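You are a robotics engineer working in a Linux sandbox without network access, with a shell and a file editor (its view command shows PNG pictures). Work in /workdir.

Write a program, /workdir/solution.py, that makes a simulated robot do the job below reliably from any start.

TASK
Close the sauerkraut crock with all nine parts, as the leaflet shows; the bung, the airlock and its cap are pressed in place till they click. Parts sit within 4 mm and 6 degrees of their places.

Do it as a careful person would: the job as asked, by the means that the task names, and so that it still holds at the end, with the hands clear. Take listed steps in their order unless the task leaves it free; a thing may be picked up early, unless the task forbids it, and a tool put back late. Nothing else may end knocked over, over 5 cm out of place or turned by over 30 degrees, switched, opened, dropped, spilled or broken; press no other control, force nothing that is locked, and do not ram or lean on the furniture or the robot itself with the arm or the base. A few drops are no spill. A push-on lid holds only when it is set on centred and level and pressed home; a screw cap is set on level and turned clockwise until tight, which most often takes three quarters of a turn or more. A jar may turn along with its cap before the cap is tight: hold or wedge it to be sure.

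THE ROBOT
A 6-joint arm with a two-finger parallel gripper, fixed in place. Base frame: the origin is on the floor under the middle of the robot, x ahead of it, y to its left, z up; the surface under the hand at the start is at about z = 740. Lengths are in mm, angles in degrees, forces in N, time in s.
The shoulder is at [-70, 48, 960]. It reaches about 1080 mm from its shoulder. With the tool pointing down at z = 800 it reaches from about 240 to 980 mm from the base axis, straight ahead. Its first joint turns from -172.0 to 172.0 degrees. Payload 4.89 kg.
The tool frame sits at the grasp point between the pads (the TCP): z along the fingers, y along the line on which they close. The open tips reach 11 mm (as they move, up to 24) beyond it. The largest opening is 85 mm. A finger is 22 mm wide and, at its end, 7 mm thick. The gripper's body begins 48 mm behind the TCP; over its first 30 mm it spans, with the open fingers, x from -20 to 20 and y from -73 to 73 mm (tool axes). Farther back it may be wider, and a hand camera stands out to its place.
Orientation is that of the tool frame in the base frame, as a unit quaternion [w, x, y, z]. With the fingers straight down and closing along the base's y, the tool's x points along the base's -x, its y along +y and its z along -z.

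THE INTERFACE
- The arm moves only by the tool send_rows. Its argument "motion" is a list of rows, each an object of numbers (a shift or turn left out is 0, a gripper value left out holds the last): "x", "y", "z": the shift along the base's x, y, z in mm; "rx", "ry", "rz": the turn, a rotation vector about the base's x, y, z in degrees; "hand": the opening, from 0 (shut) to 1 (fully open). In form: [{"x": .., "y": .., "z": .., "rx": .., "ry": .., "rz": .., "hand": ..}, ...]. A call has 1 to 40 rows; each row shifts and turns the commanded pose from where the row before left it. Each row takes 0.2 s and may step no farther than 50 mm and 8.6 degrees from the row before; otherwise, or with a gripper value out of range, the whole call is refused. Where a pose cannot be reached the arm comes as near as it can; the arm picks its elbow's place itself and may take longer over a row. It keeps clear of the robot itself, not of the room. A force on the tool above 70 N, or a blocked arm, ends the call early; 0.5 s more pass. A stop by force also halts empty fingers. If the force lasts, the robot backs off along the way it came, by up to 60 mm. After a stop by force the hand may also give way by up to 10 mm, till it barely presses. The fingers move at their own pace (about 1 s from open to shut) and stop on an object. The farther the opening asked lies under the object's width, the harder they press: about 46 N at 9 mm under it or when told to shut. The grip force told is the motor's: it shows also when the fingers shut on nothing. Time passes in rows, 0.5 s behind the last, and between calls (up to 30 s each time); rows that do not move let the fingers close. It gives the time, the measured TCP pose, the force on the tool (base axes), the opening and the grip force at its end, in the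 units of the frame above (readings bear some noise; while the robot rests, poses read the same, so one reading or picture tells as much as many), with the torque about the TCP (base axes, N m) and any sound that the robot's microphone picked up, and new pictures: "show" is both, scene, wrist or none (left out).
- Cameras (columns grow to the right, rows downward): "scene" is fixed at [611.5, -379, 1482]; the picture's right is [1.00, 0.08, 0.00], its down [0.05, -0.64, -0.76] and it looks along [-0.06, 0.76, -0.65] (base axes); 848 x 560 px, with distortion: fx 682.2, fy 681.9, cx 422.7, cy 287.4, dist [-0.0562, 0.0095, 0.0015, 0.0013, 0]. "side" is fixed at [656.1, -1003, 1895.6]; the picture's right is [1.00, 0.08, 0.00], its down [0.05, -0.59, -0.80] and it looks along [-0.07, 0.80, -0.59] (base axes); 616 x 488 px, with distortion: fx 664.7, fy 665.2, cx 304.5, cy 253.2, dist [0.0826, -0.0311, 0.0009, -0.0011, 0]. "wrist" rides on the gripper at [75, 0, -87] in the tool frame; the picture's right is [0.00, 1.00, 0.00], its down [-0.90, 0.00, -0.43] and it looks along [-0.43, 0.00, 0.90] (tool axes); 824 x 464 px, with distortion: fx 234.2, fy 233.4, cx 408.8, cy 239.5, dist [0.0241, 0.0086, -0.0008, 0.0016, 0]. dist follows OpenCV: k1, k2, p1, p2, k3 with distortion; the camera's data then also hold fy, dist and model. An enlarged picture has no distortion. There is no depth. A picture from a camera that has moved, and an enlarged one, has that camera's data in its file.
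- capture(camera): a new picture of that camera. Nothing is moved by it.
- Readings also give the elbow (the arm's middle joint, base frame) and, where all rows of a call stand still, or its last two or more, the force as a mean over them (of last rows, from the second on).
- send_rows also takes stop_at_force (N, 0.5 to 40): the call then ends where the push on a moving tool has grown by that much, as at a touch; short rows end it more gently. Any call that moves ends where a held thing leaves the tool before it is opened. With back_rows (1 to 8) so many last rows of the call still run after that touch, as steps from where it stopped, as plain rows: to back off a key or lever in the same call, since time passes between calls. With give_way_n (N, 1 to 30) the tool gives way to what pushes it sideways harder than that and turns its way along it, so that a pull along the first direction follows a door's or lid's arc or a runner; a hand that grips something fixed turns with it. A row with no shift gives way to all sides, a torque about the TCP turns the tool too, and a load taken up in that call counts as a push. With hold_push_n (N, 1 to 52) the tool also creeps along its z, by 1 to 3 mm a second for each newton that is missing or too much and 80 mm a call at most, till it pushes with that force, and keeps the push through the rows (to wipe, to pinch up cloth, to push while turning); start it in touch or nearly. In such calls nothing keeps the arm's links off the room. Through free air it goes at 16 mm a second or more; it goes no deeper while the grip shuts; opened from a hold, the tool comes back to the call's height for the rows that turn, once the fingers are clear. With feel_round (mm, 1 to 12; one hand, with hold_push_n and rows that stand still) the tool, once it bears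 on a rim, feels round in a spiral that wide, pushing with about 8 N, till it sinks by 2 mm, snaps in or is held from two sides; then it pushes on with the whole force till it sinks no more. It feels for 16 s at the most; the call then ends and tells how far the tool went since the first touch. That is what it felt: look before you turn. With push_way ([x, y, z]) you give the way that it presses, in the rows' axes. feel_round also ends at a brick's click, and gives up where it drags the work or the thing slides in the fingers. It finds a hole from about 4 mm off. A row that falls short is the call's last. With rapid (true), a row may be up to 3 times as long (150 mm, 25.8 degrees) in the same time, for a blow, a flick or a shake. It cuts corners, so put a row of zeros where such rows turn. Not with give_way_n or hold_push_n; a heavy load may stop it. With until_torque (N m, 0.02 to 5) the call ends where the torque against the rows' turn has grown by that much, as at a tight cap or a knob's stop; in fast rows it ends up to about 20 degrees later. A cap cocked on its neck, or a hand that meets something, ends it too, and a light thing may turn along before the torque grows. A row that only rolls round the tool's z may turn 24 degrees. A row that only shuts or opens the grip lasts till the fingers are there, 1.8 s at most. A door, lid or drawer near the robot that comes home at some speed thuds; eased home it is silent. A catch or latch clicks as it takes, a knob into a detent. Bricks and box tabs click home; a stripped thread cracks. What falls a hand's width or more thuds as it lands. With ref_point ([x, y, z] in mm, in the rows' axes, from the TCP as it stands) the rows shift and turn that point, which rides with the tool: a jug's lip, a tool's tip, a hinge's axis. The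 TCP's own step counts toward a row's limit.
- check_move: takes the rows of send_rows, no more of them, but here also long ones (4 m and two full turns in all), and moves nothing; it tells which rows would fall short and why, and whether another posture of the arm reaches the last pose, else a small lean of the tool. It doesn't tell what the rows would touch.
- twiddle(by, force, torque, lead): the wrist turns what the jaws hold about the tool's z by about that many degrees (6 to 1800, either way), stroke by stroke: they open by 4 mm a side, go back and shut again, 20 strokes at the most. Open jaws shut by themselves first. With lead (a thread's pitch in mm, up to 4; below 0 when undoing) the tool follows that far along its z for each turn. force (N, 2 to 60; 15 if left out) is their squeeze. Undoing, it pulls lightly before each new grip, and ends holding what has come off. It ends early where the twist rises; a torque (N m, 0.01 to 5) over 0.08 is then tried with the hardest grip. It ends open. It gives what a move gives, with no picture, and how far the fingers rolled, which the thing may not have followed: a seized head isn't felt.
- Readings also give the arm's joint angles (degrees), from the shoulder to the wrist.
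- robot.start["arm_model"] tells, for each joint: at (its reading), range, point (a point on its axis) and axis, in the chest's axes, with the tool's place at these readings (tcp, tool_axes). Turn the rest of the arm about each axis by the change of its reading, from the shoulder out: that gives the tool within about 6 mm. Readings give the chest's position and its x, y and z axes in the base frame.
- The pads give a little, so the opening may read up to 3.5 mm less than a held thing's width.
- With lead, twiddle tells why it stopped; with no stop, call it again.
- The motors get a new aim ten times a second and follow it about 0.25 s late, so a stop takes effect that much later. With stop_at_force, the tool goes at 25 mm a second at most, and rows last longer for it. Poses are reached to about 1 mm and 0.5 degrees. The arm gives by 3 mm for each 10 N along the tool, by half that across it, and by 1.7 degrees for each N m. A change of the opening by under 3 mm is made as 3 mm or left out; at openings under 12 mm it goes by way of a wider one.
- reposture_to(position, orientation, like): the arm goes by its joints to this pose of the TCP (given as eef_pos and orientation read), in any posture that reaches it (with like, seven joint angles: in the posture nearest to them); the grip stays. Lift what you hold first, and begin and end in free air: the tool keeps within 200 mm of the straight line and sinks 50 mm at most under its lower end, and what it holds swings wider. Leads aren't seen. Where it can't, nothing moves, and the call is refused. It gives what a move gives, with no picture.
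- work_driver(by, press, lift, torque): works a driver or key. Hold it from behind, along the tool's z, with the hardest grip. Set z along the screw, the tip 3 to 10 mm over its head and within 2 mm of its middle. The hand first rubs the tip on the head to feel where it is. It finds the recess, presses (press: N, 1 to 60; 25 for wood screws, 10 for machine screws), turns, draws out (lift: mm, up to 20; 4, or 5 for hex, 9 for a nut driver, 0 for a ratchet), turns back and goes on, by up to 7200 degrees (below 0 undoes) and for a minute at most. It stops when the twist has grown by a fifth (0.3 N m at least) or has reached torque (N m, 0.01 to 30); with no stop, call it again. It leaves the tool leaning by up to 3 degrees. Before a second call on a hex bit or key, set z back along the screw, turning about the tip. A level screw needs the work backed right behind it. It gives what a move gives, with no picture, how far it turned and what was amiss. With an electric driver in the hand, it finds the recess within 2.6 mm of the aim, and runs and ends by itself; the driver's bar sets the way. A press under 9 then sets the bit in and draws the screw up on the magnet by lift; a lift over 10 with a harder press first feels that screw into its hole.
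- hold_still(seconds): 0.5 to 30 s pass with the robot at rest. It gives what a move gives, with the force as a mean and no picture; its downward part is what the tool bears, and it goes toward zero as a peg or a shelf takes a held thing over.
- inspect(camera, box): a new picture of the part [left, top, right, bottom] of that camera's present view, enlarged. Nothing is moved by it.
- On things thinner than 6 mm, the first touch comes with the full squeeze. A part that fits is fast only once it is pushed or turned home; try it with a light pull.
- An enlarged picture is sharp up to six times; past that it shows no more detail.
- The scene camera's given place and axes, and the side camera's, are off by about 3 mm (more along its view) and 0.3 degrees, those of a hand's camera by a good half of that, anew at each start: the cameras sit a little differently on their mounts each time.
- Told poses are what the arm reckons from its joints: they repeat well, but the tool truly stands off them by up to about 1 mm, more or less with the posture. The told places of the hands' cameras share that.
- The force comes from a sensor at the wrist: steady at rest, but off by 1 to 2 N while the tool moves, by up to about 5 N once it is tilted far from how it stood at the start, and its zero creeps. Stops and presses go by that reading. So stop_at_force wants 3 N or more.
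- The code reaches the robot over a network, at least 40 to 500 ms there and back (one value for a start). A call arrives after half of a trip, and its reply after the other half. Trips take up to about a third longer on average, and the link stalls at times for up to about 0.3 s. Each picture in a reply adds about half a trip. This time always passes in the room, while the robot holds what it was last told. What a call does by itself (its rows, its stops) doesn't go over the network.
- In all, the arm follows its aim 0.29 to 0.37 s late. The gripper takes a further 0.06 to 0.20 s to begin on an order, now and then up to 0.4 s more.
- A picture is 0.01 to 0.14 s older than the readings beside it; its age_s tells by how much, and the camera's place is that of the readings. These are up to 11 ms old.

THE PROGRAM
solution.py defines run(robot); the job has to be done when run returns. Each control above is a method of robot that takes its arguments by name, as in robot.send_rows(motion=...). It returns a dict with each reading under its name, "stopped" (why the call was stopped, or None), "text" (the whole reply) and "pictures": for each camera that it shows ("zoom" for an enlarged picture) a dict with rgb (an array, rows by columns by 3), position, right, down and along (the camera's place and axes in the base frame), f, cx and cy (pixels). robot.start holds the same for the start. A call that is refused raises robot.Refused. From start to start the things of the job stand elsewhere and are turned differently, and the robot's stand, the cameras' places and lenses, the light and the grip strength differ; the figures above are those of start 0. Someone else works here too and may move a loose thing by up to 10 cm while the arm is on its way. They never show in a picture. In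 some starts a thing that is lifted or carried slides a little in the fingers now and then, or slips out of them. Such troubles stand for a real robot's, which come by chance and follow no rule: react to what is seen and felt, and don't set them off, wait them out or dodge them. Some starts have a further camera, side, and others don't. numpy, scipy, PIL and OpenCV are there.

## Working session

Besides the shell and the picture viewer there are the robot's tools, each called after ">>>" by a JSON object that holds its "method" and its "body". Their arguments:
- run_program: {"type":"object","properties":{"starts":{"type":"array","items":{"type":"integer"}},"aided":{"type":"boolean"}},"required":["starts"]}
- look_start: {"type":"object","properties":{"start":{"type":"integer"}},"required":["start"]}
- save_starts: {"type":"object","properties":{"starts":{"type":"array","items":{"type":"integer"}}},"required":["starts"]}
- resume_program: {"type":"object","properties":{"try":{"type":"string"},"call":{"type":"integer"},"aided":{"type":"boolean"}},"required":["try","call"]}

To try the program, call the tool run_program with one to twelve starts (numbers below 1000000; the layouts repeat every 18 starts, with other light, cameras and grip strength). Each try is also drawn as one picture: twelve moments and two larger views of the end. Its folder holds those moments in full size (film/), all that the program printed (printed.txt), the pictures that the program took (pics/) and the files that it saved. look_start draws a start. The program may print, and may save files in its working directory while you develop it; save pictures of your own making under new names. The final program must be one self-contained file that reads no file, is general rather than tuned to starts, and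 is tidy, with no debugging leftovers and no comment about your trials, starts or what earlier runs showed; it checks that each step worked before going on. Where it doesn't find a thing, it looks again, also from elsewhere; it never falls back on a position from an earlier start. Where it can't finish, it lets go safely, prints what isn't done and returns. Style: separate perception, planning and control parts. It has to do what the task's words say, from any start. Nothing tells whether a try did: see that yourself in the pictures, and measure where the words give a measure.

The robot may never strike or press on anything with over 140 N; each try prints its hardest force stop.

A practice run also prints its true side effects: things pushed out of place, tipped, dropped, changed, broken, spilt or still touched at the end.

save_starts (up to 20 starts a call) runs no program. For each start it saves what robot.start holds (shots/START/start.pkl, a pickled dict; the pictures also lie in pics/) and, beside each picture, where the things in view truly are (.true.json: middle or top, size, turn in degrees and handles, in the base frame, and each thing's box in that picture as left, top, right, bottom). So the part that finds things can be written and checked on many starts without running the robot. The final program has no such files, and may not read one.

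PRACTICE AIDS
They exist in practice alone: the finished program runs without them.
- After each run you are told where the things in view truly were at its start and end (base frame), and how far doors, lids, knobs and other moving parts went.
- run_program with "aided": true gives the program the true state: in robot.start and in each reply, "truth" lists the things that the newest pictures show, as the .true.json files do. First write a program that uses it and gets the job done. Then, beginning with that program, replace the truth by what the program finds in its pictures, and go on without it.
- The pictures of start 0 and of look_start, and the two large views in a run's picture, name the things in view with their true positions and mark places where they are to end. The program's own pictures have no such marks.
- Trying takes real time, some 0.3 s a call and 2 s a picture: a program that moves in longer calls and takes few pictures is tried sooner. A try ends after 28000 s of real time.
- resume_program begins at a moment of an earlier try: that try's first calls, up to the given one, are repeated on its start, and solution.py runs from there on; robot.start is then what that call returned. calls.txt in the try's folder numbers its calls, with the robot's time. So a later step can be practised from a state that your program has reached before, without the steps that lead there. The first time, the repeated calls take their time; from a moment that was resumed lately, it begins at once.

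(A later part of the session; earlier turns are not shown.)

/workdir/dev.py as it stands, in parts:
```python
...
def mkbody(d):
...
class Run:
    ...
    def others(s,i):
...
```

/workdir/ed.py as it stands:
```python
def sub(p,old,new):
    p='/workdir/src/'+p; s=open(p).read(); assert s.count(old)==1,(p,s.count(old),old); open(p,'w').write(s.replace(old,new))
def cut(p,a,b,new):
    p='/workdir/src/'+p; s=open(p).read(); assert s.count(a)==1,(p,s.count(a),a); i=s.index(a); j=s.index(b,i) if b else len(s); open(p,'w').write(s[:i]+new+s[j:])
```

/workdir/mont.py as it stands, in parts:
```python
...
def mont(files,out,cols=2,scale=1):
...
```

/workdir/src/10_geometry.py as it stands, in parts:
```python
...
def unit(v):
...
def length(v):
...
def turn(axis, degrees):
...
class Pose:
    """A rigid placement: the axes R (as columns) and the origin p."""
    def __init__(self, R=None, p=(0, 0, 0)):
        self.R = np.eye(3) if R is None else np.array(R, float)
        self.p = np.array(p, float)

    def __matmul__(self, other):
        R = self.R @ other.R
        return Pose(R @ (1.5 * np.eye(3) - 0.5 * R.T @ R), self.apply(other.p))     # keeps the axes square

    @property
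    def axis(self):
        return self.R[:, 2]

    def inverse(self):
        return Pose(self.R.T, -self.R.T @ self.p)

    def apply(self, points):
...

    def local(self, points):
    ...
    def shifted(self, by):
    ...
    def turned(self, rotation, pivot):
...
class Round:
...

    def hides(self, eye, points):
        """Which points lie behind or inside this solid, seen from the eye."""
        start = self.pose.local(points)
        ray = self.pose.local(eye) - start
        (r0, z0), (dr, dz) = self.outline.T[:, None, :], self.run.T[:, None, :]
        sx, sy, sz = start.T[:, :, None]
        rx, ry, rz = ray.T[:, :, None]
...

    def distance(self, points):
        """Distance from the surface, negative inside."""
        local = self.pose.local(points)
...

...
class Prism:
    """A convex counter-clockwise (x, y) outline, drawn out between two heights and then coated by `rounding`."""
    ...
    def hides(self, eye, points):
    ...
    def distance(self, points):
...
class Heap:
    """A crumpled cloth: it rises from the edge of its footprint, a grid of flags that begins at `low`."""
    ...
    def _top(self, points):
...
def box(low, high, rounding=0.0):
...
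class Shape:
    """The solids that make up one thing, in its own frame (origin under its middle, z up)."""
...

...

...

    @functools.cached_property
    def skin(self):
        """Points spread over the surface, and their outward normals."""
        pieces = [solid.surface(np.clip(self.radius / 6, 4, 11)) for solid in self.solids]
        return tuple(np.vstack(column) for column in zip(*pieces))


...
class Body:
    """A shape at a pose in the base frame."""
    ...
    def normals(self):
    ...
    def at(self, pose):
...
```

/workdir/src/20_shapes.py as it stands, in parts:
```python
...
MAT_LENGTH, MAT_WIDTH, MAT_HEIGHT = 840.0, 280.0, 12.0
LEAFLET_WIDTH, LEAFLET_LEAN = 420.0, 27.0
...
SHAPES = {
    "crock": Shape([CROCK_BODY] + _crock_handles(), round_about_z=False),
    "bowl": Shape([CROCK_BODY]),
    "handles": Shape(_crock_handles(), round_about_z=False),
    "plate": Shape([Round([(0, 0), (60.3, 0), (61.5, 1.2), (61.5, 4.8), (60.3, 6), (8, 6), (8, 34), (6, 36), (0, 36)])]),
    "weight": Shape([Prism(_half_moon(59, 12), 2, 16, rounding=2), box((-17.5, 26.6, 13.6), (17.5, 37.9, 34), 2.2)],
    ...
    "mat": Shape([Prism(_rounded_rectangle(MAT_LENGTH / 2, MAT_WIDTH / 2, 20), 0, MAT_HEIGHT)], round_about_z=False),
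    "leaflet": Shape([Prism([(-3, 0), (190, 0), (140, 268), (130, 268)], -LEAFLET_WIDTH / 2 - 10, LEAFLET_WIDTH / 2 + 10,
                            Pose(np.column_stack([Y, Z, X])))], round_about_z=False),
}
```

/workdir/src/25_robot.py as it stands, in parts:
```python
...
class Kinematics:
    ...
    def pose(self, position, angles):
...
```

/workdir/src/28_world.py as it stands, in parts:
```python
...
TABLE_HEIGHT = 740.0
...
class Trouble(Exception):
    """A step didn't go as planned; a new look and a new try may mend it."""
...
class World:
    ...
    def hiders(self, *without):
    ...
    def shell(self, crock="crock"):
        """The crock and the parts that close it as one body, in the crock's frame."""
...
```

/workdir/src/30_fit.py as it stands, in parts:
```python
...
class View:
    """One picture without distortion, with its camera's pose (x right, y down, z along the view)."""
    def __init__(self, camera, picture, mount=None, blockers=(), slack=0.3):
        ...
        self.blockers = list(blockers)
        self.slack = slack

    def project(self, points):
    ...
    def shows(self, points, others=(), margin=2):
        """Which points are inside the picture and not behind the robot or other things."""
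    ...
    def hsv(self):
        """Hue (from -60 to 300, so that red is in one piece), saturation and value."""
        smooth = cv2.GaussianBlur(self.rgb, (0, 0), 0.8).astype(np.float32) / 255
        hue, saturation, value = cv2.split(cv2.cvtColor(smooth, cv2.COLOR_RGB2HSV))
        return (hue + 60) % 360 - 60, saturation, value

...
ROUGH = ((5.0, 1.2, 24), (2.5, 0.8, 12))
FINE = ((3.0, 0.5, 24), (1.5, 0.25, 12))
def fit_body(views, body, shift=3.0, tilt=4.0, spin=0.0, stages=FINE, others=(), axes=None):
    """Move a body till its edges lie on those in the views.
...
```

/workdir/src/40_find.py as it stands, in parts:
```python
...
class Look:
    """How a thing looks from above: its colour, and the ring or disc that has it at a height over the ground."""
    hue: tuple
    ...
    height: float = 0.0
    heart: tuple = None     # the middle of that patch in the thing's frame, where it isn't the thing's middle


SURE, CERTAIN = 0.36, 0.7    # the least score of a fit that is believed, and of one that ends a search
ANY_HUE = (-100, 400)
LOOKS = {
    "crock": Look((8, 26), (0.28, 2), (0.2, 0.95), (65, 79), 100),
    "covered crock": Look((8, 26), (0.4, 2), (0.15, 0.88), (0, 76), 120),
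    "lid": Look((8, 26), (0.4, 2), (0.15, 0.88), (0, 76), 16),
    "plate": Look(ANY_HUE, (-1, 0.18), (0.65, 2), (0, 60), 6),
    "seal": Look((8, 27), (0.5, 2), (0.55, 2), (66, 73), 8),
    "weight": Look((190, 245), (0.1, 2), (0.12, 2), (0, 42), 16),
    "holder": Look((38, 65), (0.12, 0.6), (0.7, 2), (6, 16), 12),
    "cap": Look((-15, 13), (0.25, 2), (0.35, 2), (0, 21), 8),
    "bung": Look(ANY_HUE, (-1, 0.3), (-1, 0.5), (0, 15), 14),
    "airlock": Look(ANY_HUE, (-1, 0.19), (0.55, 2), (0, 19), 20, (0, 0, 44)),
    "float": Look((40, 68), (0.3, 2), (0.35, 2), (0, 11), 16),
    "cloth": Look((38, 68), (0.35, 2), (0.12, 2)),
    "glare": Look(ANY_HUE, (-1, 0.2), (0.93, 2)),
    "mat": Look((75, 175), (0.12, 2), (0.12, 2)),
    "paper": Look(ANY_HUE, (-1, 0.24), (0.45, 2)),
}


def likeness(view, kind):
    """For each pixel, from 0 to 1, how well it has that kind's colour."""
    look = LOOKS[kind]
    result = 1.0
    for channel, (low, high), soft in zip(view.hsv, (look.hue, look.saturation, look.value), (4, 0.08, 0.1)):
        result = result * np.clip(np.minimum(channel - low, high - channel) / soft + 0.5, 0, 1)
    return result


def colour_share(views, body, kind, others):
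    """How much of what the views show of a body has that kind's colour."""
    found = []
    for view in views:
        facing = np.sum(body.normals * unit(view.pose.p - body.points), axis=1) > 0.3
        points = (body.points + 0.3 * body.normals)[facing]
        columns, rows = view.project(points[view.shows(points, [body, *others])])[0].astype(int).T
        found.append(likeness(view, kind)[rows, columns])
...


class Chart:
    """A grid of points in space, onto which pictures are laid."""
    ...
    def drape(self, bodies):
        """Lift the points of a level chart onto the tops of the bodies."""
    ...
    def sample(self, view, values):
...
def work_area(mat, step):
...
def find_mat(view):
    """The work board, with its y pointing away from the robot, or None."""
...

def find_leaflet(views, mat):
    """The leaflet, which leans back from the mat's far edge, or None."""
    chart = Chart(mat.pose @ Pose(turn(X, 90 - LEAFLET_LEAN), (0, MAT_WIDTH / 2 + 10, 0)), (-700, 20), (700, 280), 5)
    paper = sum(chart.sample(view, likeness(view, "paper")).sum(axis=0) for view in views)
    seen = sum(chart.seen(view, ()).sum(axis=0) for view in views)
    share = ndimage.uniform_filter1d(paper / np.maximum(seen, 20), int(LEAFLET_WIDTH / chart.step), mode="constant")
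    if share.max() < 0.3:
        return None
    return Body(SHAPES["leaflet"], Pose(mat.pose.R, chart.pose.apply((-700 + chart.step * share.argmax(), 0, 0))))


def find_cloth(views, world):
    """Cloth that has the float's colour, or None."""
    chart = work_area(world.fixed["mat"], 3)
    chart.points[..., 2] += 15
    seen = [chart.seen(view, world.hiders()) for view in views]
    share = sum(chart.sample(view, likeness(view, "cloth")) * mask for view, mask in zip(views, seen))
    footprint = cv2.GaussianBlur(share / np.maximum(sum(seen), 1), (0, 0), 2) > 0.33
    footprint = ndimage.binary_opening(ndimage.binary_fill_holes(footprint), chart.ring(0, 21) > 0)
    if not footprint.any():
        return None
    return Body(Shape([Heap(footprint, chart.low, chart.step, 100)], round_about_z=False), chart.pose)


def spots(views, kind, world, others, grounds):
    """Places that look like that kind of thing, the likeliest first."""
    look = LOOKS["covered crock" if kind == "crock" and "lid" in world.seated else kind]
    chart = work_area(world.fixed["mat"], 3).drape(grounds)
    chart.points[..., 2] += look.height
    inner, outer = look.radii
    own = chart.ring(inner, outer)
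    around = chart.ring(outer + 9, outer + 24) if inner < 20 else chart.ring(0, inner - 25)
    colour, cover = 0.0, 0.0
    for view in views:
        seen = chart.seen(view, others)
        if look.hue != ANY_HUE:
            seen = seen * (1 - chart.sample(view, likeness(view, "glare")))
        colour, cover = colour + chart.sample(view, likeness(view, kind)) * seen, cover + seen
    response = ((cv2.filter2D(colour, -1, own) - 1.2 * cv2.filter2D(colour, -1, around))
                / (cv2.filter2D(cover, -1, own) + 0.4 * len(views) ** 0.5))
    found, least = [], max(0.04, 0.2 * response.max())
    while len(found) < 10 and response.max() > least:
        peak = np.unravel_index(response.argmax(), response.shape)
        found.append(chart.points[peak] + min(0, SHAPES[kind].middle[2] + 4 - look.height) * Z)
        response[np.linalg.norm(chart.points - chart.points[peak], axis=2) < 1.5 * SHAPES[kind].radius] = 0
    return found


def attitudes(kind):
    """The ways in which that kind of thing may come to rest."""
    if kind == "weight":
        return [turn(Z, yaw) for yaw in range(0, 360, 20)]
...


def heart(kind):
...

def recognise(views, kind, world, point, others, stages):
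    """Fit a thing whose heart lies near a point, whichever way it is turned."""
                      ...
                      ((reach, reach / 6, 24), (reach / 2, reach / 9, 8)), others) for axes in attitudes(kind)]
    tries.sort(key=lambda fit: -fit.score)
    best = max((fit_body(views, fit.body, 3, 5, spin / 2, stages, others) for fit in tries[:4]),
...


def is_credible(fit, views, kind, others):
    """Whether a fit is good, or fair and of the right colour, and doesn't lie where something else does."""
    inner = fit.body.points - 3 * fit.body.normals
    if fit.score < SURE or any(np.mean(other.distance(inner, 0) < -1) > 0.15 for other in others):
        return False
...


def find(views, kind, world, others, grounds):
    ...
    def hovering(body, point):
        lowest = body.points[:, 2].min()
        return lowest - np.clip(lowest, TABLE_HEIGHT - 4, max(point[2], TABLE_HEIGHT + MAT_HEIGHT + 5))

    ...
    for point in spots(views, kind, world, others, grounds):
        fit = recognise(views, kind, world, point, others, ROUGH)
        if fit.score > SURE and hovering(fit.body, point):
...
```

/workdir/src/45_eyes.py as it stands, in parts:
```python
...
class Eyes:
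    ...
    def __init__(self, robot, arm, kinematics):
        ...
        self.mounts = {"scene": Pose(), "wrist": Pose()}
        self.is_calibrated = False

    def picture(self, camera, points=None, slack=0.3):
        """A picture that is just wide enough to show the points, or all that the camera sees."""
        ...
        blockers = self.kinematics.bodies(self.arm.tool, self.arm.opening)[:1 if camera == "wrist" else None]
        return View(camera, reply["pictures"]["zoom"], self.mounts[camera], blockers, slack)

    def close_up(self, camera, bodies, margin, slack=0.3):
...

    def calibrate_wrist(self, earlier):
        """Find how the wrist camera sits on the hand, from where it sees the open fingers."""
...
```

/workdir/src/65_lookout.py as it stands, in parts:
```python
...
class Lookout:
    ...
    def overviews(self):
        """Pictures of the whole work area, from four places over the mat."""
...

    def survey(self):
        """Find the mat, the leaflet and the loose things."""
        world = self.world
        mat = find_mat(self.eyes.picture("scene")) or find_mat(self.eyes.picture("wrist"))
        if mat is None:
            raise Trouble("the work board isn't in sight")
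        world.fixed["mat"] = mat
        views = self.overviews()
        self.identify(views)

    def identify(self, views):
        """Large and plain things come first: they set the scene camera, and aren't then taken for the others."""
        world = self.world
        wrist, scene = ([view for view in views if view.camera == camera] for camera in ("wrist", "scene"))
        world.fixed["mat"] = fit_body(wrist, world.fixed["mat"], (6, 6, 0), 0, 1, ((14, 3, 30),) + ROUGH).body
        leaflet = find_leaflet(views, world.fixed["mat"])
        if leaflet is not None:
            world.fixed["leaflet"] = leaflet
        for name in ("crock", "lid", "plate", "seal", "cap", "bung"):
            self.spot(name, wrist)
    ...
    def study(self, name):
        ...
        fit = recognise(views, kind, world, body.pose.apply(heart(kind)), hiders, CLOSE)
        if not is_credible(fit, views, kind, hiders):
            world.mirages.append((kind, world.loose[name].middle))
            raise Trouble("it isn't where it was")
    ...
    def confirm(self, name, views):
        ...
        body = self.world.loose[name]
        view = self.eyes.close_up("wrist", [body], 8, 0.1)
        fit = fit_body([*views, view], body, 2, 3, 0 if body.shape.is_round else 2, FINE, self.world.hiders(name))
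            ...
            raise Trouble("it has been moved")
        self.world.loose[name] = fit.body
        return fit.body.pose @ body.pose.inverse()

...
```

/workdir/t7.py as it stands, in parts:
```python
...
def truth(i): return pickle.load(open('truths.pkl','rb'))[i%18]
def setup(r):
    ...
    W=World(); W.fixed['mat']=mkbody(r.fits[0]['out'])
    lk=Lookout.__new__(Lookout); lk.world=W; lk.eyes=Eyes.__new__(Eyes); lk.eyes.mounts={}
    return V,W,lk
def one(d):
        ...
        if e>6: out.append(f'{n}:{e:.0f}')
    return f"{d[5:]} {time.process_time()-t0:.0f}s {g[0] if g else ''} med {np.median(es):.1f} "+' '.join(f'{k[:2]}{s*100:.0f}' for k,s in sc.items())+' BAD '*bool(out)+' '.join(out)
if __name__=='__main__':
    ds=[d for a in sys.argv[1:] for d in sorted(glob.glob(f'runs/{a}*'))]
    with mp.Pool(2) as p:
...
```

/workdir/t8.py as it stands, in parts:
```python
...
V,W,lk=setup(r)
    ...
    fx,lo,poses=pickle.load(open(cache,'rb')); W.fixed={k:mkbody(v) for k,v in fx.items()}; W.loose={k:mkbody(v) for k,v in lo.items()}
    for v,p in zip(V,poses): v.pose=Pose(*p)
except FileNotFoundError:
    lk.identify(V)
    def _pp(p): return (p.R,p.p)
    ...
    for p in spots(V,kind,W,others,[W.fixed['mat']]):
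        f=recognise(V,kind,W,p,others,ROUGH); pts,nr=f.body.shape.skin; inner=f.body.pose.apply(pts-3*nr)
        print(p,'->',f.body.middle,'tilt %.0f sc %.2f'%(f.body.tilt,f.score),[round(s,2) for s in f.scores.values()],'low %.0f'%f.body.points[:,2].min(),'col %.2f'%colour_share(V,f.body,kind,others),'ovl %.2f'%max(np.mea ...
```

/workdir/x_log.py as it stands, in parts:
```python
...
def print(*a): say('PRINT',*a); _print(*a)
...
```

View /workdir/v/a.png

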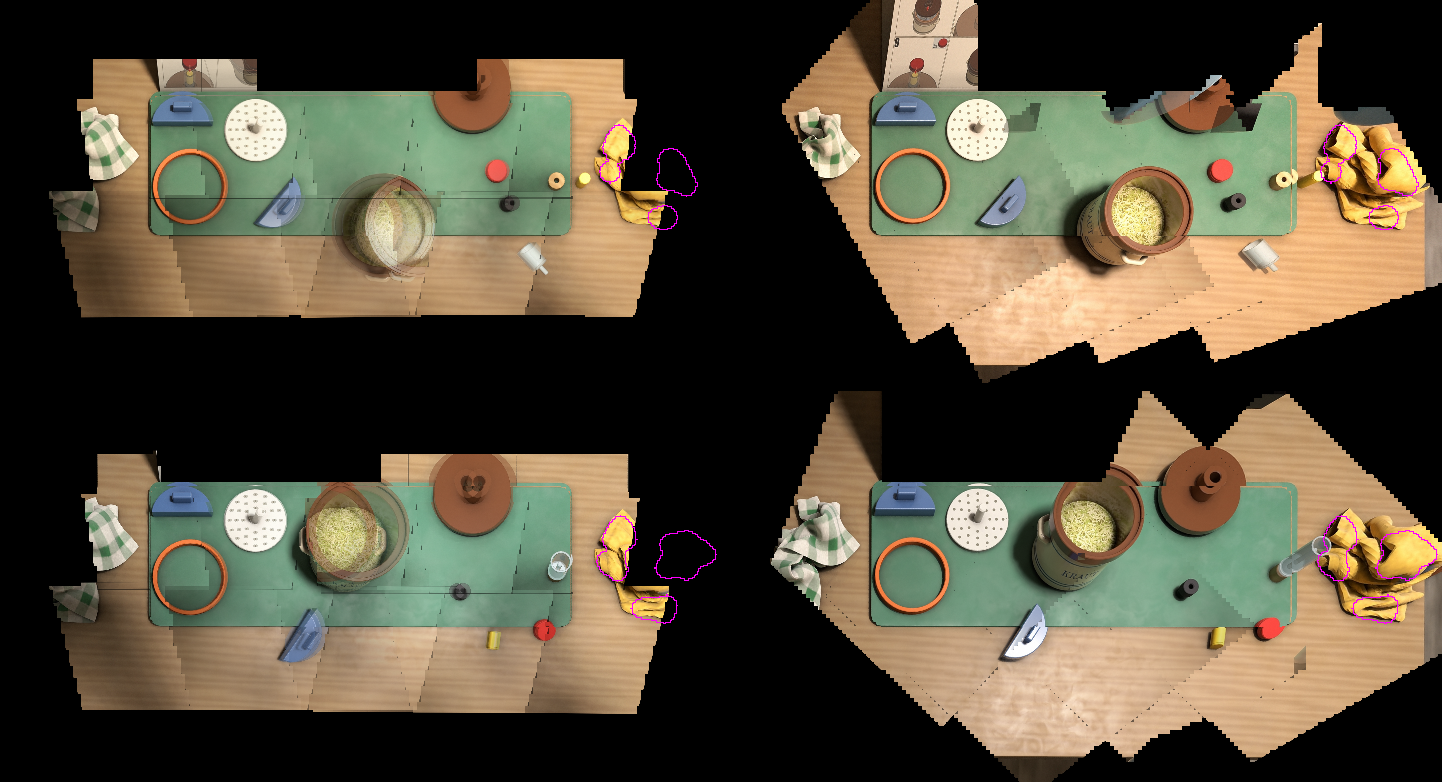

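```bash
cd /workdir && export OMP_NUM_THREADS=1; cat > t11.py <<'EOF'
from t7 import *
import multiprocessing as mp
def one(d):
    r=Run(d); V,W,lk=setup(r); T=truth(int(d.split('start')[1])); out=[]
    sn=next(s for s in r.L['snaps'] if s['fn']=='study_crock'); mat=mkbody(sn['fixed']['mat']); lo={k:mkbody(v) for k,v in sn['loose'].items()}
    ring=lambda c,rad,z:np.array([[c[0]+rad*np.cos(a),c[1]+rad*np.sin(a),z] for a in np.linspace(0,6.2,24)])
    grid=lambda xs,ys,z:mat.pose.apply([(x,y,z) for x in xs for y in ys])
    P=dict(mat=grid(range(-380,381,20),range(-120,121,20),12),wood=grid(range(-400,401,20),range(-290,-200,20),0),
      paper=(mat.pose@Pose(turn(X,63),(0,150,0))).apply([(x,y,0) for x in range(-340,-20,10) for y in range(10,120,10)]),
      shirt=grid(range(520,600,5),range(-40,40,5),30),
      plate=ring(T['plate']['centre'],52,758),lid=ring(T['lid']['centre'],50,769),seal=ring(T['seal']['centre'],69.5,763),
      cap=ring(T['cap']['centre'],8,T['cap']['centre'][2]+5),float=ring(T['float']['centre'],4,T['float']['centre'][2]+8),weight=ring(T['weight 2']['centre'],15,770))
    for cam in('wrist','scene'):
        res={}
        for k,p in P.items():
            c=[]
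            for v in V:
                if v.camera==cam:
                    q=p[v.shows(p,[lo['crock']])]; px=v.project(q)[0].astype(int); c.append(v.rgb[px[:,1],px[:,0]])
            res[k]=np.vstack(c).astype(float)
        out.append((d[5:],cam,res))
    return out
if __name__=='__main__':
    ds=[d[:-8] for a in ('014','015','016') for d in sorted(glob.glob(f'runs/{a}*/log.pkl'))]
    with mp.Pool(2) as p: R=[x for o in p.map(one,ds) for x in o]
    pickle.dump(R,open('/tmp/col.pkl','wb'))
EOF
python3 t11.py; cat > t12.py <<'EOF'
import pickle,numpy as np,cv2
np.set_printoptions(precision=2,suppress=True,linewidth=200)
R=pickle.load(open('/tmp/col.pkl','rb'))
def hs(c):
    if len(c)==0: return np.full(2,np.nan)
    h=cv2.cvtColor(np.float32(c/255)[None],cv2.COLOR_RGB2HSV)[0]; return np.array([np.median((h[:,0]+60)%360-60),np.median(h[:,1])])
def chroma(c): l=np.log(c+1); return np.median(l-l[:,1:2],axis=0)
ref={k:np.median([chroma(r[2][k]) for r in R],axis=0) for k in('mat','wood')}; print({k:np.exp(v) for k,v in ref.items()})
for mode in (None,'mat','wood','both'):
    print(mode)
    for k in R[0][2]:
        a=[]
        for d,cam,res in R:
            g=np.ones(3) if mode is None else np.exp(np.mean([ref[m]-chroma(res[m]) for m in (('mat','wood') if mode=='both' else (mode,))],axis=0))
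            a.append(hs(res[k]*g))
        a=np.array(a); print('  %-7s'%k,'hue',np.nanpercentile(a[:,0],[0,10,50,90,100]).round(),'sat',np.nanpercentile(a[:,1],[0,10,50,90,100]))
EOF
python3 t12.py
```

```text
{'mat': array([0.77, 1.  , 0.79]), 'wood': array([1.24, 1.  , 0.73])}
None
  mat     hue [102. 111. 126. 141. 156.] sat [0.22 0.23 0.25 0.29 0.34]
  wood    hue [28. 30. 32. 35. 43.] sat [0.21 0.35 0.41 0.45 0.48]
  paper   hue [ 29.  33.  37.  50. 180.] sat [0.04 0.09 0.16 0.23 0.25]
  shirt   hue [34. 36. 44. 58. 64.] sat [0.33 0.41 0.57 0.75 0.79]
  plate   hue [  0.  34.  44.  63. 176.] sat [0.   0.02 0.09 0.17 0.21]
  lid     hue [19. 21. 22. 23. 25.] sat [0.53 0.58 0.64 0.67 0.7 ]
  seal    hue [ 19.  20.  22.  38. 118.] sat [0.24 0.39 0.71 0.75 0.8 ]
  cap     hue [ 1.  3.  4.  7. 11.] sat [0.17 0.44 0.6  0.74 0.8 ]
  float   hue [36. 41. 53. 60. 77.] sat [0.12 0.17 0.37 0.8  0.88]
  weight  hue [ 96. 213. 215. 217. 218.] sat [0.33 0.36 0.41 0.47 0.54]
mat
  mat     hue [124. 125. 125. 126. 128.] sat [0.24 0.24 0.24 0.25 0.26]
  wood    hue [29. 31. 32. 34. 38.] sat [0.34 0.37 0.42 0.44 0.46]
  paper   hue [ 28.  34.  38.  42. 204.] sat [0.14 0.16 0.17 0.18 0.24]
  shirt   hue [35. 37. 44. 53. 62.] sat [0.38 0.42 0.58 0.75 0.78]
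  plate   hue [ 23.  33.  42.  96. 121.] sat [0.02 0.05 0.11 0.15 0.18]
  lid     hue [20. 21. 22. 23. 24.] sat [0.54 0.59 0.64 0.68 0.69]
  seal    hue [ 19.  20.  21.  42. 117.] sat [0.24 0.36 0.71 0.75 0.79]
  cap     hue [ 3.  3.  4.  6. 13.] sat [0.24 0.42 0.6  0.74 0.8 ]
  float   hue [37. 42. 51. 65. 77.] sat [0.09 0.17 0.39 0.8  0.87]
  weight  hue [ 97. 213. 215. 217. 218.] sat [0.36 0.37 0.41 0.42 0.45]
wood
  mat     hue [100. 110. 126. 131. 139.] sat [0.23 0.24 0.25 0.26 0.28]
  wood    hue [31. 32. 32. 32. 33.] sat [0.41 0.41 0.42 0.42 0.42]
  paper   hue [ 33.  34.  37.  39. 200.] sat [0.12 0.14 0.16 0.23 0.26]
  shirt   hue [34. 35. 44. 54. 61.] sat [0.37 0.42 0.57 0.77 0.8 ]
  plate   hue [ 19.  34.  41.  65. 132.] sat [0.01 0.04 0.11 0.18 0.22]
  lid     hue [21. 21. 22. 23. 23.] sat [0.57 0.6  0.64 0.68 0.7 ]
  seal    hue [ 20.  20.  21.  38. 122.] sat [0.25 0.41 0.7  0.75 0.79]
  cap     hue [ 2.  3.  5.  6. 11.] sat [0.22 0.42 0.62 0.75 0.8 ]
  float   hue [34. 40. 53. 64. 75.] sat [0.09 0.15 0.37 0.79 0.88]
  weight  hue [ 99. 213. 215. 216. 217.] sat [0.29 0.33 0.41 0.43 0.49]
both
  mat     hue [112. 117. 126. 128. 133.] sat [0.23 0.24 0.24 0.25 0.27]
  wood    hue [30. 31. 32. 33. 35.] sat [0.38 0.39 0.42 0.43 0.44]
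  paper   hue [ 30.  34.  38.  39. 202.] sat [0.14 0.16 0.17 0.2  0.21]
  shirt   hue [35. 36. 44. 53. 62.] sat [0.38 0.42 0.57 0.76 0.79]
  plate   hue [ 21.  35.  41.  76. 128.] sat [0.02 0.05 0.11 0.15 0.19]
  lid     hue [21. 21. 22. 23. 23.] sat [0.56 0.59 0.64 0.68 0.69]
  seal    hue [ 19.  20.  22.  39. 119.] sat [0.24 0.39 0.71 0.75 0.79]
  cap     hue [ 3.  3.  4.  6. 12.] sat [0.23 0.42 0.61 0.75 0.8 ]
  float   hue [36. 41. 52. 64. 77.] sat [0.09 0.16 0.37 0.8  0.87]
  weight  hue [ 98. 213. 215. 216. 217.] sat [0.33 0.35 0.41 0.43 0.47]
```

```bash
cd /workdir && export OMP_NUM_THREADS=1; python3 - <<'EOF'
from ed import *
cut('10_geometry.py','''    def hides(self, eye, points):
        return (self._top''','    def distance(self, points):\n        return 0.7','''    def hides(self, eye, points):
        rays = unit(eye - points)
        return np.any([self._top(probe) > probe[:, 2] for probe in (points + step * rays for step in range(0, 200, 10))],
                      axis=0) | ((self._top(points) > -6) & (points[:, 2] < 60))

''')
sub('30_fit.py','''        self.slack = slack
''','''        self.slack = slack      # by how much all that it shows may be shifted
        self.gains = np.ones(3, np.float32)
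''')
sub('30_fit.py','''        smooth = cv2.GaussianBlur(self.rgb, (0, 0), 0.8).astype(np.float32) / 255
''','''        smooth = cv2.GaussianBlur(self.rgb, (0, 0), 0.8) * (self.gains / 255)
''')
sub('30_fit.py','''    @functools.cached_property
    def hsv(self):
        """Hue (from -60 to 300, so that red is in one piece), saturation and value."""
''','''    @property
    def hsv(self):
        """Hue (from -60 to 300, so that red is in one piece), saturation and value."""
''')
cut('40_find.py','    heart: tuple = None','\n\ndef colour_share','''    heart: tuple = None     # the middle of that patch in the thing's frame, where it isn't the thing's middle
    shear: float = 0.0      # degrees of hue that count for each unit of saturation over that of wood


SURE, CERTAIN = 0.36, 0.7    # the least score of a fit that is believed, and of one that ends a search
ANY_HUE = (-100, 400)
MAT_COLOUR = np.array([0.77, 1.0, 0.79])
LOOKS = {
    "crock": Look((8, 26), (0.28, 2), (0.2, 0.95), (65, 79), 100),
    "covered crock": Look((8, 26), (0.4, 2), (0.15, 0.88), (0, 76), 120),
    "lid": Look((8, 26), (0.4, 2), (0.15, 0.88), (0, 76), 16),
    "plate": Look(ANY_HUE, (-1, 0.22), (0.55, 2), (0, 60), 6),
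    "seal": Look((8, 27), (0.5, 2), (0.45, 2), (66, 73), 8),
    "weight": Look((190, 245), (0.1, 2), (0.12, 2), (0, 42), 16),
    "holder": Look((38, 65), (0.12, 0.6), (0.7, 2), (6, 16), 12),
    "cap": Look((-15, 13), (0.25, 2), (0.3, 2), (0, 21), 8),
    "bung": Look(ANY_HUE, (-1, 0.3), (-1, 0.5), (0, 15), 14),
    "airlock": Look(ANY_HUE, (-1, 0.19), (0.45, 2), (0, 19), 20, (0, 0, 44)),
    "float": Look((41, 72), (0.25, 2), (0.3, 2), (0, 11), 16, shear=35),
    "cloth": Look((41, 72), (0.25, 2), (0.1, 2), shear=35),
    "glare": Look(ANY_HUE, (-1, 0.2), (0.93, 2)),
    "mat": Look((75, 175), (0.12, 2), (0.12, 2)),
    "paper": Look(ANY_HUE, (-1, 0.26), (0.3, 2)),
}


@functools.lru_cache(maxsize=24)
def likeness(view, kind):
    """For each pixel, from 0 to 1, how well it has that kind's colour."""
    look = LOOKS[kind]
    hue, saturation, value = view.hsv
    result = 1.0
    for channel, (low, high), soft in zip((hue + look.shear * (saturation - 0.4), saturation, value),
                                          (look.hue, look.saturation, look.value), (4, 0.08, 0.1)):
        result = result * np.clip(np.minimum(channel - low, high - channel) / soft + 0.5, 0, 1)
    return result


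def white_balance(views, mat):
    """The gains for red, green and blue that give the mat its true colour in the views of one camera."""
    points = mat.points[mat.normals[:, 2] > 0.9]
    colours = []
    for view in views:
        columns, rows = view.project(points[view.shows(points)])[0].astype(int).T
        colours.append(view.rgb[rows, columns] + 1.0)
    colours = np.vstack(colours)
    colours = colours[(colours.argmax(axis=1) == 1) & (colours[:, 1] > 50) & (colours[:, 1] < 245)]
    return np.float32(MAT_COLOUR / np.median(colours / colours[:, 1:2], axis=0) if len(colours) > 50 else np.ones(3))
''')
cut('40_find.py','def find_leaflet','def find_cloth','''def find_leaflet(views, mat):
    """The leaflet, which leans back from the mat's far edge, or None."""
    chart = Chart(mat.pose @ Pose(turn(X, 90 - LEAFLET_LEAN), (0, MAT_WIDTH / 2 + 10, 0)), (-700, 10), (700, 280), 5)
    seen = [chart.seen(view, ()) for view in views]
    paper = sum(chart.sample(view, likeness(view, "paper")) * mask for view, mask in zip(views, seen))
    share = np.sum(paper / np.maximum(sum(seen), 1), axis=0) / np.maximum(np.sum(sum(seen) > 0, axis=0), 10)
    share = ndimage.uniform_filter1d(share, int(LEAFLET_WIDTH / chart.step), mode="constant")
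    if share.max() < 0.25:
        return None
    sheet = Body(SHAPES["sheet"], chart.pose @ Pose(p=(-700 + chart.step * share.argmax(), 0, 0)))
    sheet = fit_body(views, sheet, (20, 3, 3), (1.5, 0), 0, ((45, 5, 60), (10, 2.5, 20))).body
    return Body(SHAPES["leaflet"], Pose(mat.pose.R, sheet.pose.p))


''')
cut('40_find.py','def find_cloth','def attitudes','''def find_cloth(views, world):
    """Cloth that has the float's colour, or None."""
    chart = work_area(world.fixed["mat"], 3)
    chart.points[..., 2] += 15
    seen = [chart.seen(view, world.hiders("cloth")) for view in views]
    share = sum(chart.sample(view, likeness(view, "cloth")) * mask for view, mask in zip(views, seen))
    footprint = cv2.GaussianBlur(share / np.maximum(sum(seen), 1), (0, 0), 2) > 0.4
    footprint = ndimage.binary_opening(ndimage.binary_fill_holes(footprint), chart.ring(0, 21) > 0)
    if not footprint.any():
        return None
    return Body(Shape([Heap(footprint, chart.low, chart.step, 80)], round_about_z=False), chart.pose)


def spots(views, kind, world, others, grounds):
    """Points on the ground where that kind of thing seems to be, the likeliest first."""
    name = "covered crock" if kind == "crock" and "lid" in world.seated else kind
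    look = LOOKS[name]
    chart = work_area(world.fixed["mat"], 3).drape(grounds)
    chart.points[..., 2] += look.height
    inner, outer = look.radii
    own = chart.ring(inner, outer)
    around = chart.ring(outer + 9, outer + 24) if inner < 20 else chart.ring(0, inner - 25)
    colour, cover = 0.0, 0.0
    for view in views:
        seen = chart.seen(view, others)
        if look.hue != ANY_HUE:
            seen = seen * (1 - chart.sample(view, likeness(view, "glare")))
        colour, cover = colour + chart.sample(view, likeness(view, name)) * seen, cover + seen
    response = ((cv2.filter2D(colour, -1, own) - 1.2 * cv2.filter2D(colour, -1, around))
                / (cv2.filter2D(cover, -1, own) + 0.4 * len(views) ** 0.5))
    found, least = [], 0.04
    while len(found) < 10 and response.max() > least:
        point = chart.points[np.unravel_index(response.argmax(), response.shape)]
        if inner > 20 or all(other.distance(point[None])[0] > min(outer / 2, 8) for other in others):
            found.append(point - look.height * Z)
            least = max(least, 0.2 * response.max())
        response[np.linalg.norm(chart.points - point, axis=2) < 1.5 * SHAPES[kind].radius] = 0
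    return found


''')
cut('40_find.py','def recognise(','    tries.sort','''def recognise(views, kind, world, point, others, stages, is_ground=False):
    """Fit a thing whose heart lies near a point, or over a point of the ground, whichever way it is turned."""
    shape = SHAPES[kind] if kind != "crock" else world.shell("bowl").shape if world.seated else SHAPES["bowl"]
    spin = 10 if kind == "weight" else 0
    reach = float(np.clip(shape.radius / 3.5, 9, 20))
    guesses = [Body(shape, Pose(axes, point - axes @ heart(kind))) for axes in attitudes(kind)]
    if is_ground:
        guesses = [body.at(body.pose.shifted((point[2] - body.points[:, 2].min()) * Z)) for body in guesses]
    tries = [fit_body(views, body, reach / 2, 8, spin, ((reach, reach / 6, 24), (reach / 2, reach / 9, 8)), others)
             for body in guesses]
''')
sub('40_find.py','< -1) > 0.15 for','< -1) > 0.3 for')
sub('40_find.py','max(point[2], TABLE_HEIGHT + MAT_HEIGHT + 5))','max(point[2], TABLE_HEIGHT + MAT_HEIGHT) + 8)')
sub('40_find.py','recognise(views, kind, world, point, others, ROUGH)','recognise(views, kind, world, point, others, ROUGH, is_ground=True)')
sub('20_shapes.py','''    "leaflet": Shape([Prism([(-3, 0), (190, 0), (140, 268), (130, 268)], -LEAFLET_WIDTH / 2 - 10, LEAFLET_WIDTH / 2 + 10,
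''','''    "sheet": Shape([box((-LEAFLET_WIDTH / 2, 0, -0.2), (LEAFLET_WIDTH / 2, 297, 0))], round_about_z=False),
    "leaflet": Shape([Prism([(-5, 0), (190, 0), (140, 268), (130, 268)], -LEAFLET_WIDTH / 2 - 6, LEAFLET_WIDTH / 2 + 6,
''')
sub('45_eyes.py','''        self.is_calibrated = False
''','''        self.gains = {}
        self.is_calibrated = False
''')
sub('45_eyes.py','''        return View(camera, reply["pictures"]["zoom"], self.mounts[camera], blockers, slack)
''','''        view = View(camera, reply["pictures"]["zoom"], self.mounts[camera], blockers, slack)
        view.gains = self.gains.get(camera, view.gains)
        return view
''')
sub('45_eyes.py','''    def calibrate_wrist(''','''    def balance(self, views, mat):
        """Take the cameras' colour casts out of these and later views."""
        likeness.cache_clear()
        for camera in self.mounts:
            self.gains[camera] = white_balance([view for view in views if view.camera == camera], mat)
        for view in views:
            view.gains = self.gains[view.camera]

    def calibrate_wrist(''')
cut('65_lookout.py','    def survey(self','        for name in ("crock", "lid", "plate", "seal", "cap", "bung")','''    def survey(self):
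        """Find the mat, the leaflet and the loose things."""
        whole = self.eyes.picture("scene", slack=3)
        mat = find_mat(whole) or find_mat(self.eyes.picture("wrist"))
        if mat is None:
            raise Trouble("the work board isn't in sight")
        self.world.fixed["mat"] = mat
        self.identify(self.overviews(), whole)

    def identify(self, views, whole):
        """Large and plain things come first: they set the scene camera, and aren't then taken for the others."""
        world = self.world
        wrist, scene = ([view for view in views if view.camera == camera] for camera in ("wrist", "scene"))
        world.fixed["mat"] = fit_body(wrist, world.fixed["mat"], (6, 6, 0), 0, 1, ((14, 3, 30),) + ROUGH).body
        self.eyes.balance([*views, whole], world.fixed["mat"])
        leaflet = find_leaflet([*views, whole], world.fixed["mat"])
        if leaflet is not None:
            world.fixed["leaflet"] = leaflet
''')
sub('65_lookout.py','''        if not is_credible(fit, views, kind, hiders):
''','''        is_unmoved = fit.score > SURE and length(fit.body.middle - world.loose[name].middle) < 5
        if not (is_unmoved or is_credible(fit, views, kind, hiders)):
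''')
cut('65_lookout.py','''        view = self.eyes.close_up("wrist", [body], 8, 0.1)''','        self.world.loose[name] = fit.body\n        return fit.body.pose @','''        fresh = [self.eyes.close_up("wrist", [body], 8, 0.1), self.eyes.close_up("scene", [body], 12, 1.2)]
        fit = fit_body(views + fresh, body, 2, 3, 0 if body.shape.is_round else 2, FINE, self.world.hiders(name))
        if max([fit.scores[view] for view in fresh if view in fit.scores] or [1]) < min(SURE, 0.6 * fit.score):
            raise Trouble("it has been moved")
''')
EOF
python3 - <<'EOF'
s=open('/workdir/t7.py').read()
s=s.replace("lk.eyes.mounts={}","lk.eyes.mounts={'scene':Pose(),'wrist':Pose()}; lk.eyes.gains={}; lk.whole=r.view(0,slack=3)").replace("lk.identify(V)","lk.identify(V,lk.whole)")
s=s.replace("{g[0] if g else ''} med","{g[0][:7] if g else ''} L{W.fixed['mat'].pose.local(W.fixed['leaflet'].pose.p).round()} med")
s=s.replace("    return f\"{d[5:]}","    mosaic(V,W,d[5:])\n    return f\"{d[5:]}")
s=s.replace("def one(d):",'''def mosaic(V,W,name):
    ch=Chart(W.fixed['mat'].pose,(380,-200),(720,200),3); acc=0; n=0; ch.points[...,2]+=15
    for v in V:
        s=ch.seen(v,[])[...,None]; acc=acc+np.dstack([ch.sample(v,v.rgb[:,:,c]) for c in (2,1,0)])*s; n=n+s
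    im=(acc/np.maximum(n,1)).astype(np.uint8)
    if 'cloth' in W.fixed:
        t=(W.fixed['cloth'].shape.solids[0]._top(W.fixed['mat'].pose.local(ch.points.reshape(-1,3)))>-6).reshape(im.shape[:2]).astype(np.uint8); im[(t-cv2.erode(t,np.ones((3,3))))>0]=(255,0,255)
    cv2.imwrite(f'/tmp/m_{name}.png',im[::-1])
def one(d):''').replace("glob.glob(f'runs/{a}*'))]","glob.glob(f'runs/{a}*')) if glob.glob(d+'/log.pkl')]")
open('/workdir/t7.py','w').write(s)
s=open('/workdir/t8.py').read().replace("lk.identify(V)","lk.identify(V,lk.whole)").replace("others,ROUGH)","others,ROUGH,True)").replace("    for v,p in zip(V,poses)","    lk.eyes.balance(V,W.fixed['mat'])\n    for v,p in zip(V,poses)"); open('/workdir/t8.py','w').write(s)
EOF
rm -f /tmp/id_*.pkl; time python3 t7.py 016 015
```

```text
016_start27 33s G6 0.70 L[-189.  141.   11.] med 2.2 cr81 li82 pl70 se82 ca76 bu83 we79 ai75 ho79 fl77 BAD airlock:6
016_start28 52s G6 0.69 L[-191.  140.   11.] med 1.4 cr78 li79 pl73 se81 ca80 bu79 we79 ai64 ho74 fl77
016_start29 54s G6 0.67 L[-189.  146.    6.] med 1.9 cr80 li64 pl68 se72 ca77 bu72 we66 ai67 ho75 fl73
016_start30 39s G6 0.73 L[-199.  146.    5.] med 1.8 cr80 li80 pl70 se74 ca80 bu79 we75 ai73 ho77 fl82 BAD float:175
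016_start31 50s G6 0.67 L[-191.  144.    6.] med 2.1 cr73 li77 pl71 se78 ca75 bu81 we72 ai63 ho76 fl75
016_start32 36s G6 0.76 L[-199.  148.    3.] med 1.0 cr84 li69 pl70 se83 ca83 bu81 we81 ai76 ho79 fl80
016_start33 27s G6 0.75 L[-184.  150.   10.] med 1.9 cr79 li81 pl74 se84 ca81 bu81 we79 ai74 ho53 fl80
016_start34 28s G6 0.68 L[-190.  140.   10.] med 2.3 cr80 li79 pl76 se83 ca82 bu84 we81 ai73 ho83 fl86
016_start35 65s G6 0.67 L[-190.  145.    4.] med 2.1 cr73 li75 pl72 se81 ca80 bu82 we78 ai69 ho78 fl74 BAD float:114
015_start18 56s G6 0.73 L[-190.  146.    7.] med 1.7 cr81 li82 pl72 se81 ca77 bu71 we69 ai67 ho77 fl80
015_start19 31s G6 0.65 L[-190.  143.    9.] med 1.4 cr74 li78 pl77 se81 ca84 bu86 we79 ai74 ho79 fl79
015_start20 61s G6 0.69 L[-189.  140.   11.] med 3.0 cr79 li76 pl74 se82 ca81 bu64 we81 ai63 ho75 fl77
015_start21 40s G6 0.67 L[-190.  140.   11.] med 1.4 cr77 li84 pl72 se84 ca86 bu84 we79 ai69 ho80 fl83
015_start23 43s G6 0.70 L[-190.  144.    7.] med 1.8 cr78 li75 pl70 se78 ca82 bu76 we75 ai65 ho76 fl75
015_start24 36s G6 0.74 L[-189.  147.   13.] med 1.2 cr78 li75 pl73 se79 ca87 bu81 we72 ai67 ho77 fl82
015_start25 46s G6 0.73 L[-190.  139.   12.] med 1.6 cr80 li79 pl73 se79 ca85 bu82 we77 ai69 ho78 fl80
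015_start26 25s G6 0.69 L[-190.  147.    0.] med 1.3 cr78 li78 pl73 se79 ca82 bu77 we79 ai78 ho74 fl73
real	6m15.821s
user	11m59.789s
sys	0m5.602s
```

```bash
cd /workdir && export OMP_NUM_THREADS=1; (python3 t8.py 016_start30 float > /tmp/o1.txt 2>&1) & python3 t8.py 016_start35 float > /tmp/o2.txt 2>&1; wait; cut -c1-170 /tmp/o1.txt /tmp/o2.txt; python3 -c "
import glob,cv2
from mont import mont
mont([cv2.resize(cv2.imread(f),None,fx=1.5,fy=1.5) for f in sorted(glob.glob('/tmp/m_*.png'))],'v/a.png',9)"
```

```text
true float [903.0, 95.0, 750.0] mat-local [440.97 -85.14  10.  ]
leaflet [-198.82  146.46    4.6 ]
[901.71  93.66 740.  ] -> [905.29  93.86 746.84] tilt 85 sc 0.61 [0.68, 0.54] low 735 col 0.82 ovl 0.00
[965.29 127.73 740.  ] -> [974.7  124.34 763.15] tilt 174 sc 0.47 [0.01, 0.92] low 745 col 0.50 ovl 0.05
[942.15  23.74 740.  ] -> [944.33  24.46 762.83] tilt 170 sc 0.29 [0.33, 0.24] low 744 col 0.91 ovl 0.04
[1050.48  -54.55  740.  ] -> [1052.74  -50.56  758.02] tilt 6 sc 0.80 [0.86] low 740 col 0.00 ovl 0.01
[965.41  64.09 740.  ] -> [963.88  63.25 762.56] tilt 8 sc 0.48 [0.58, 0.45, 0.44] low 744 col 0.51 ovl 0.04
[196.04 830.55 740.  ] -> [202.11 841.95 747.74] tilt 69 sc 0.37 [0.25, 0.49] low 732 col 0.22 ovl 0.00
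[1067.05  157.62  740.  ] -> [1070.7   145.    747.84] tilt 86 sc 0.82 [0.72, 0.89] low 736 col 0.53 ovl 0.28
[878.35 108.47 752.  ] -> [875.76 109.23 773.37] tilt 75 sc 0.22 [0.07, 0.38] low 759 col 0.27 ovl 0.00
[976.19 -31.35 740.  ] -> [972.87 -29.57 752.69] tilt 15 sc 0.20 [0.02, 0.31] low 734 col 0.44 ovl 0.16
[299.92 862.57 740.  ] -> [293.47 869.4  752.74] tilt 88 sc 0.23 [0.31, 0.15] low 742 col 0.06 ovl 0.00
true float [815.0, 219.0, 751.0] mat-local [440.53  -7.58  11.  ]
leaflet [-190.42  144.57    3.56]
[818.57 213.42 740.  ] -> [814.96 217.23 749.7 ] tilt 86 sc 0.63 [0.82, 0.56, 0.52] low 738 col 0.80 ovl 0.00
[735.82 245.19 752.  ] -> [736.36 248.42 769.94] tilt 94 sc 0.32 [0.1, 0.43, 0.42] low 758 col 0.37 ovl 0.00
[795.22 228.26 752.  ] -> [798.03 228.53 758.99] tilt 93 sc 0.44 [0.2, 0.58, 0.55] low 748 col 0.62 ovl 0.00
[791.07 105.22 740.  ] -> [794.   103.45 762.19] tilt 85 sc 0.19 [0.03, 0.25, 0.44] low 750 col 0.69 ovl 0.00
[850.52  20.4  740.  ] -> [855.39  20.14 758.43] tilt 98 sc 0.39 [0.39] low 746 col 0.49 ovl 0.00
[168.97 913.02 740.  ] -> [175.6  921.7  751.92] tilt 83 sc 0.26 [0.23, 0.29] low 740 col 0.13 ovl 0.00
[912.04  14.08 740.  ] -> [913.6   21.69 743.51] tilt 68 sc 0.60 [0.6] low 728 col 0.79 ovl 0.15
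[924.63 226.22 740.  ] -> [929.26 213.54 746.8 ] tilt 98 sc 0.74 [0.77, 0.71] low 734 col 0.74 ovl 0.22
[971.45   1.39 740.  ] -> [972.51   7.67 745.18] tilt 81 sc 0.84 [0.84] low 732 col 0.02 ovl 0.28
[867.35 224.06 740.  ] -> [864.21 225.18 754.62] tilt 87 sc 0.35 [0.11, 0.39, 0.54] low 743 col 0.08 ovl 0.00
```

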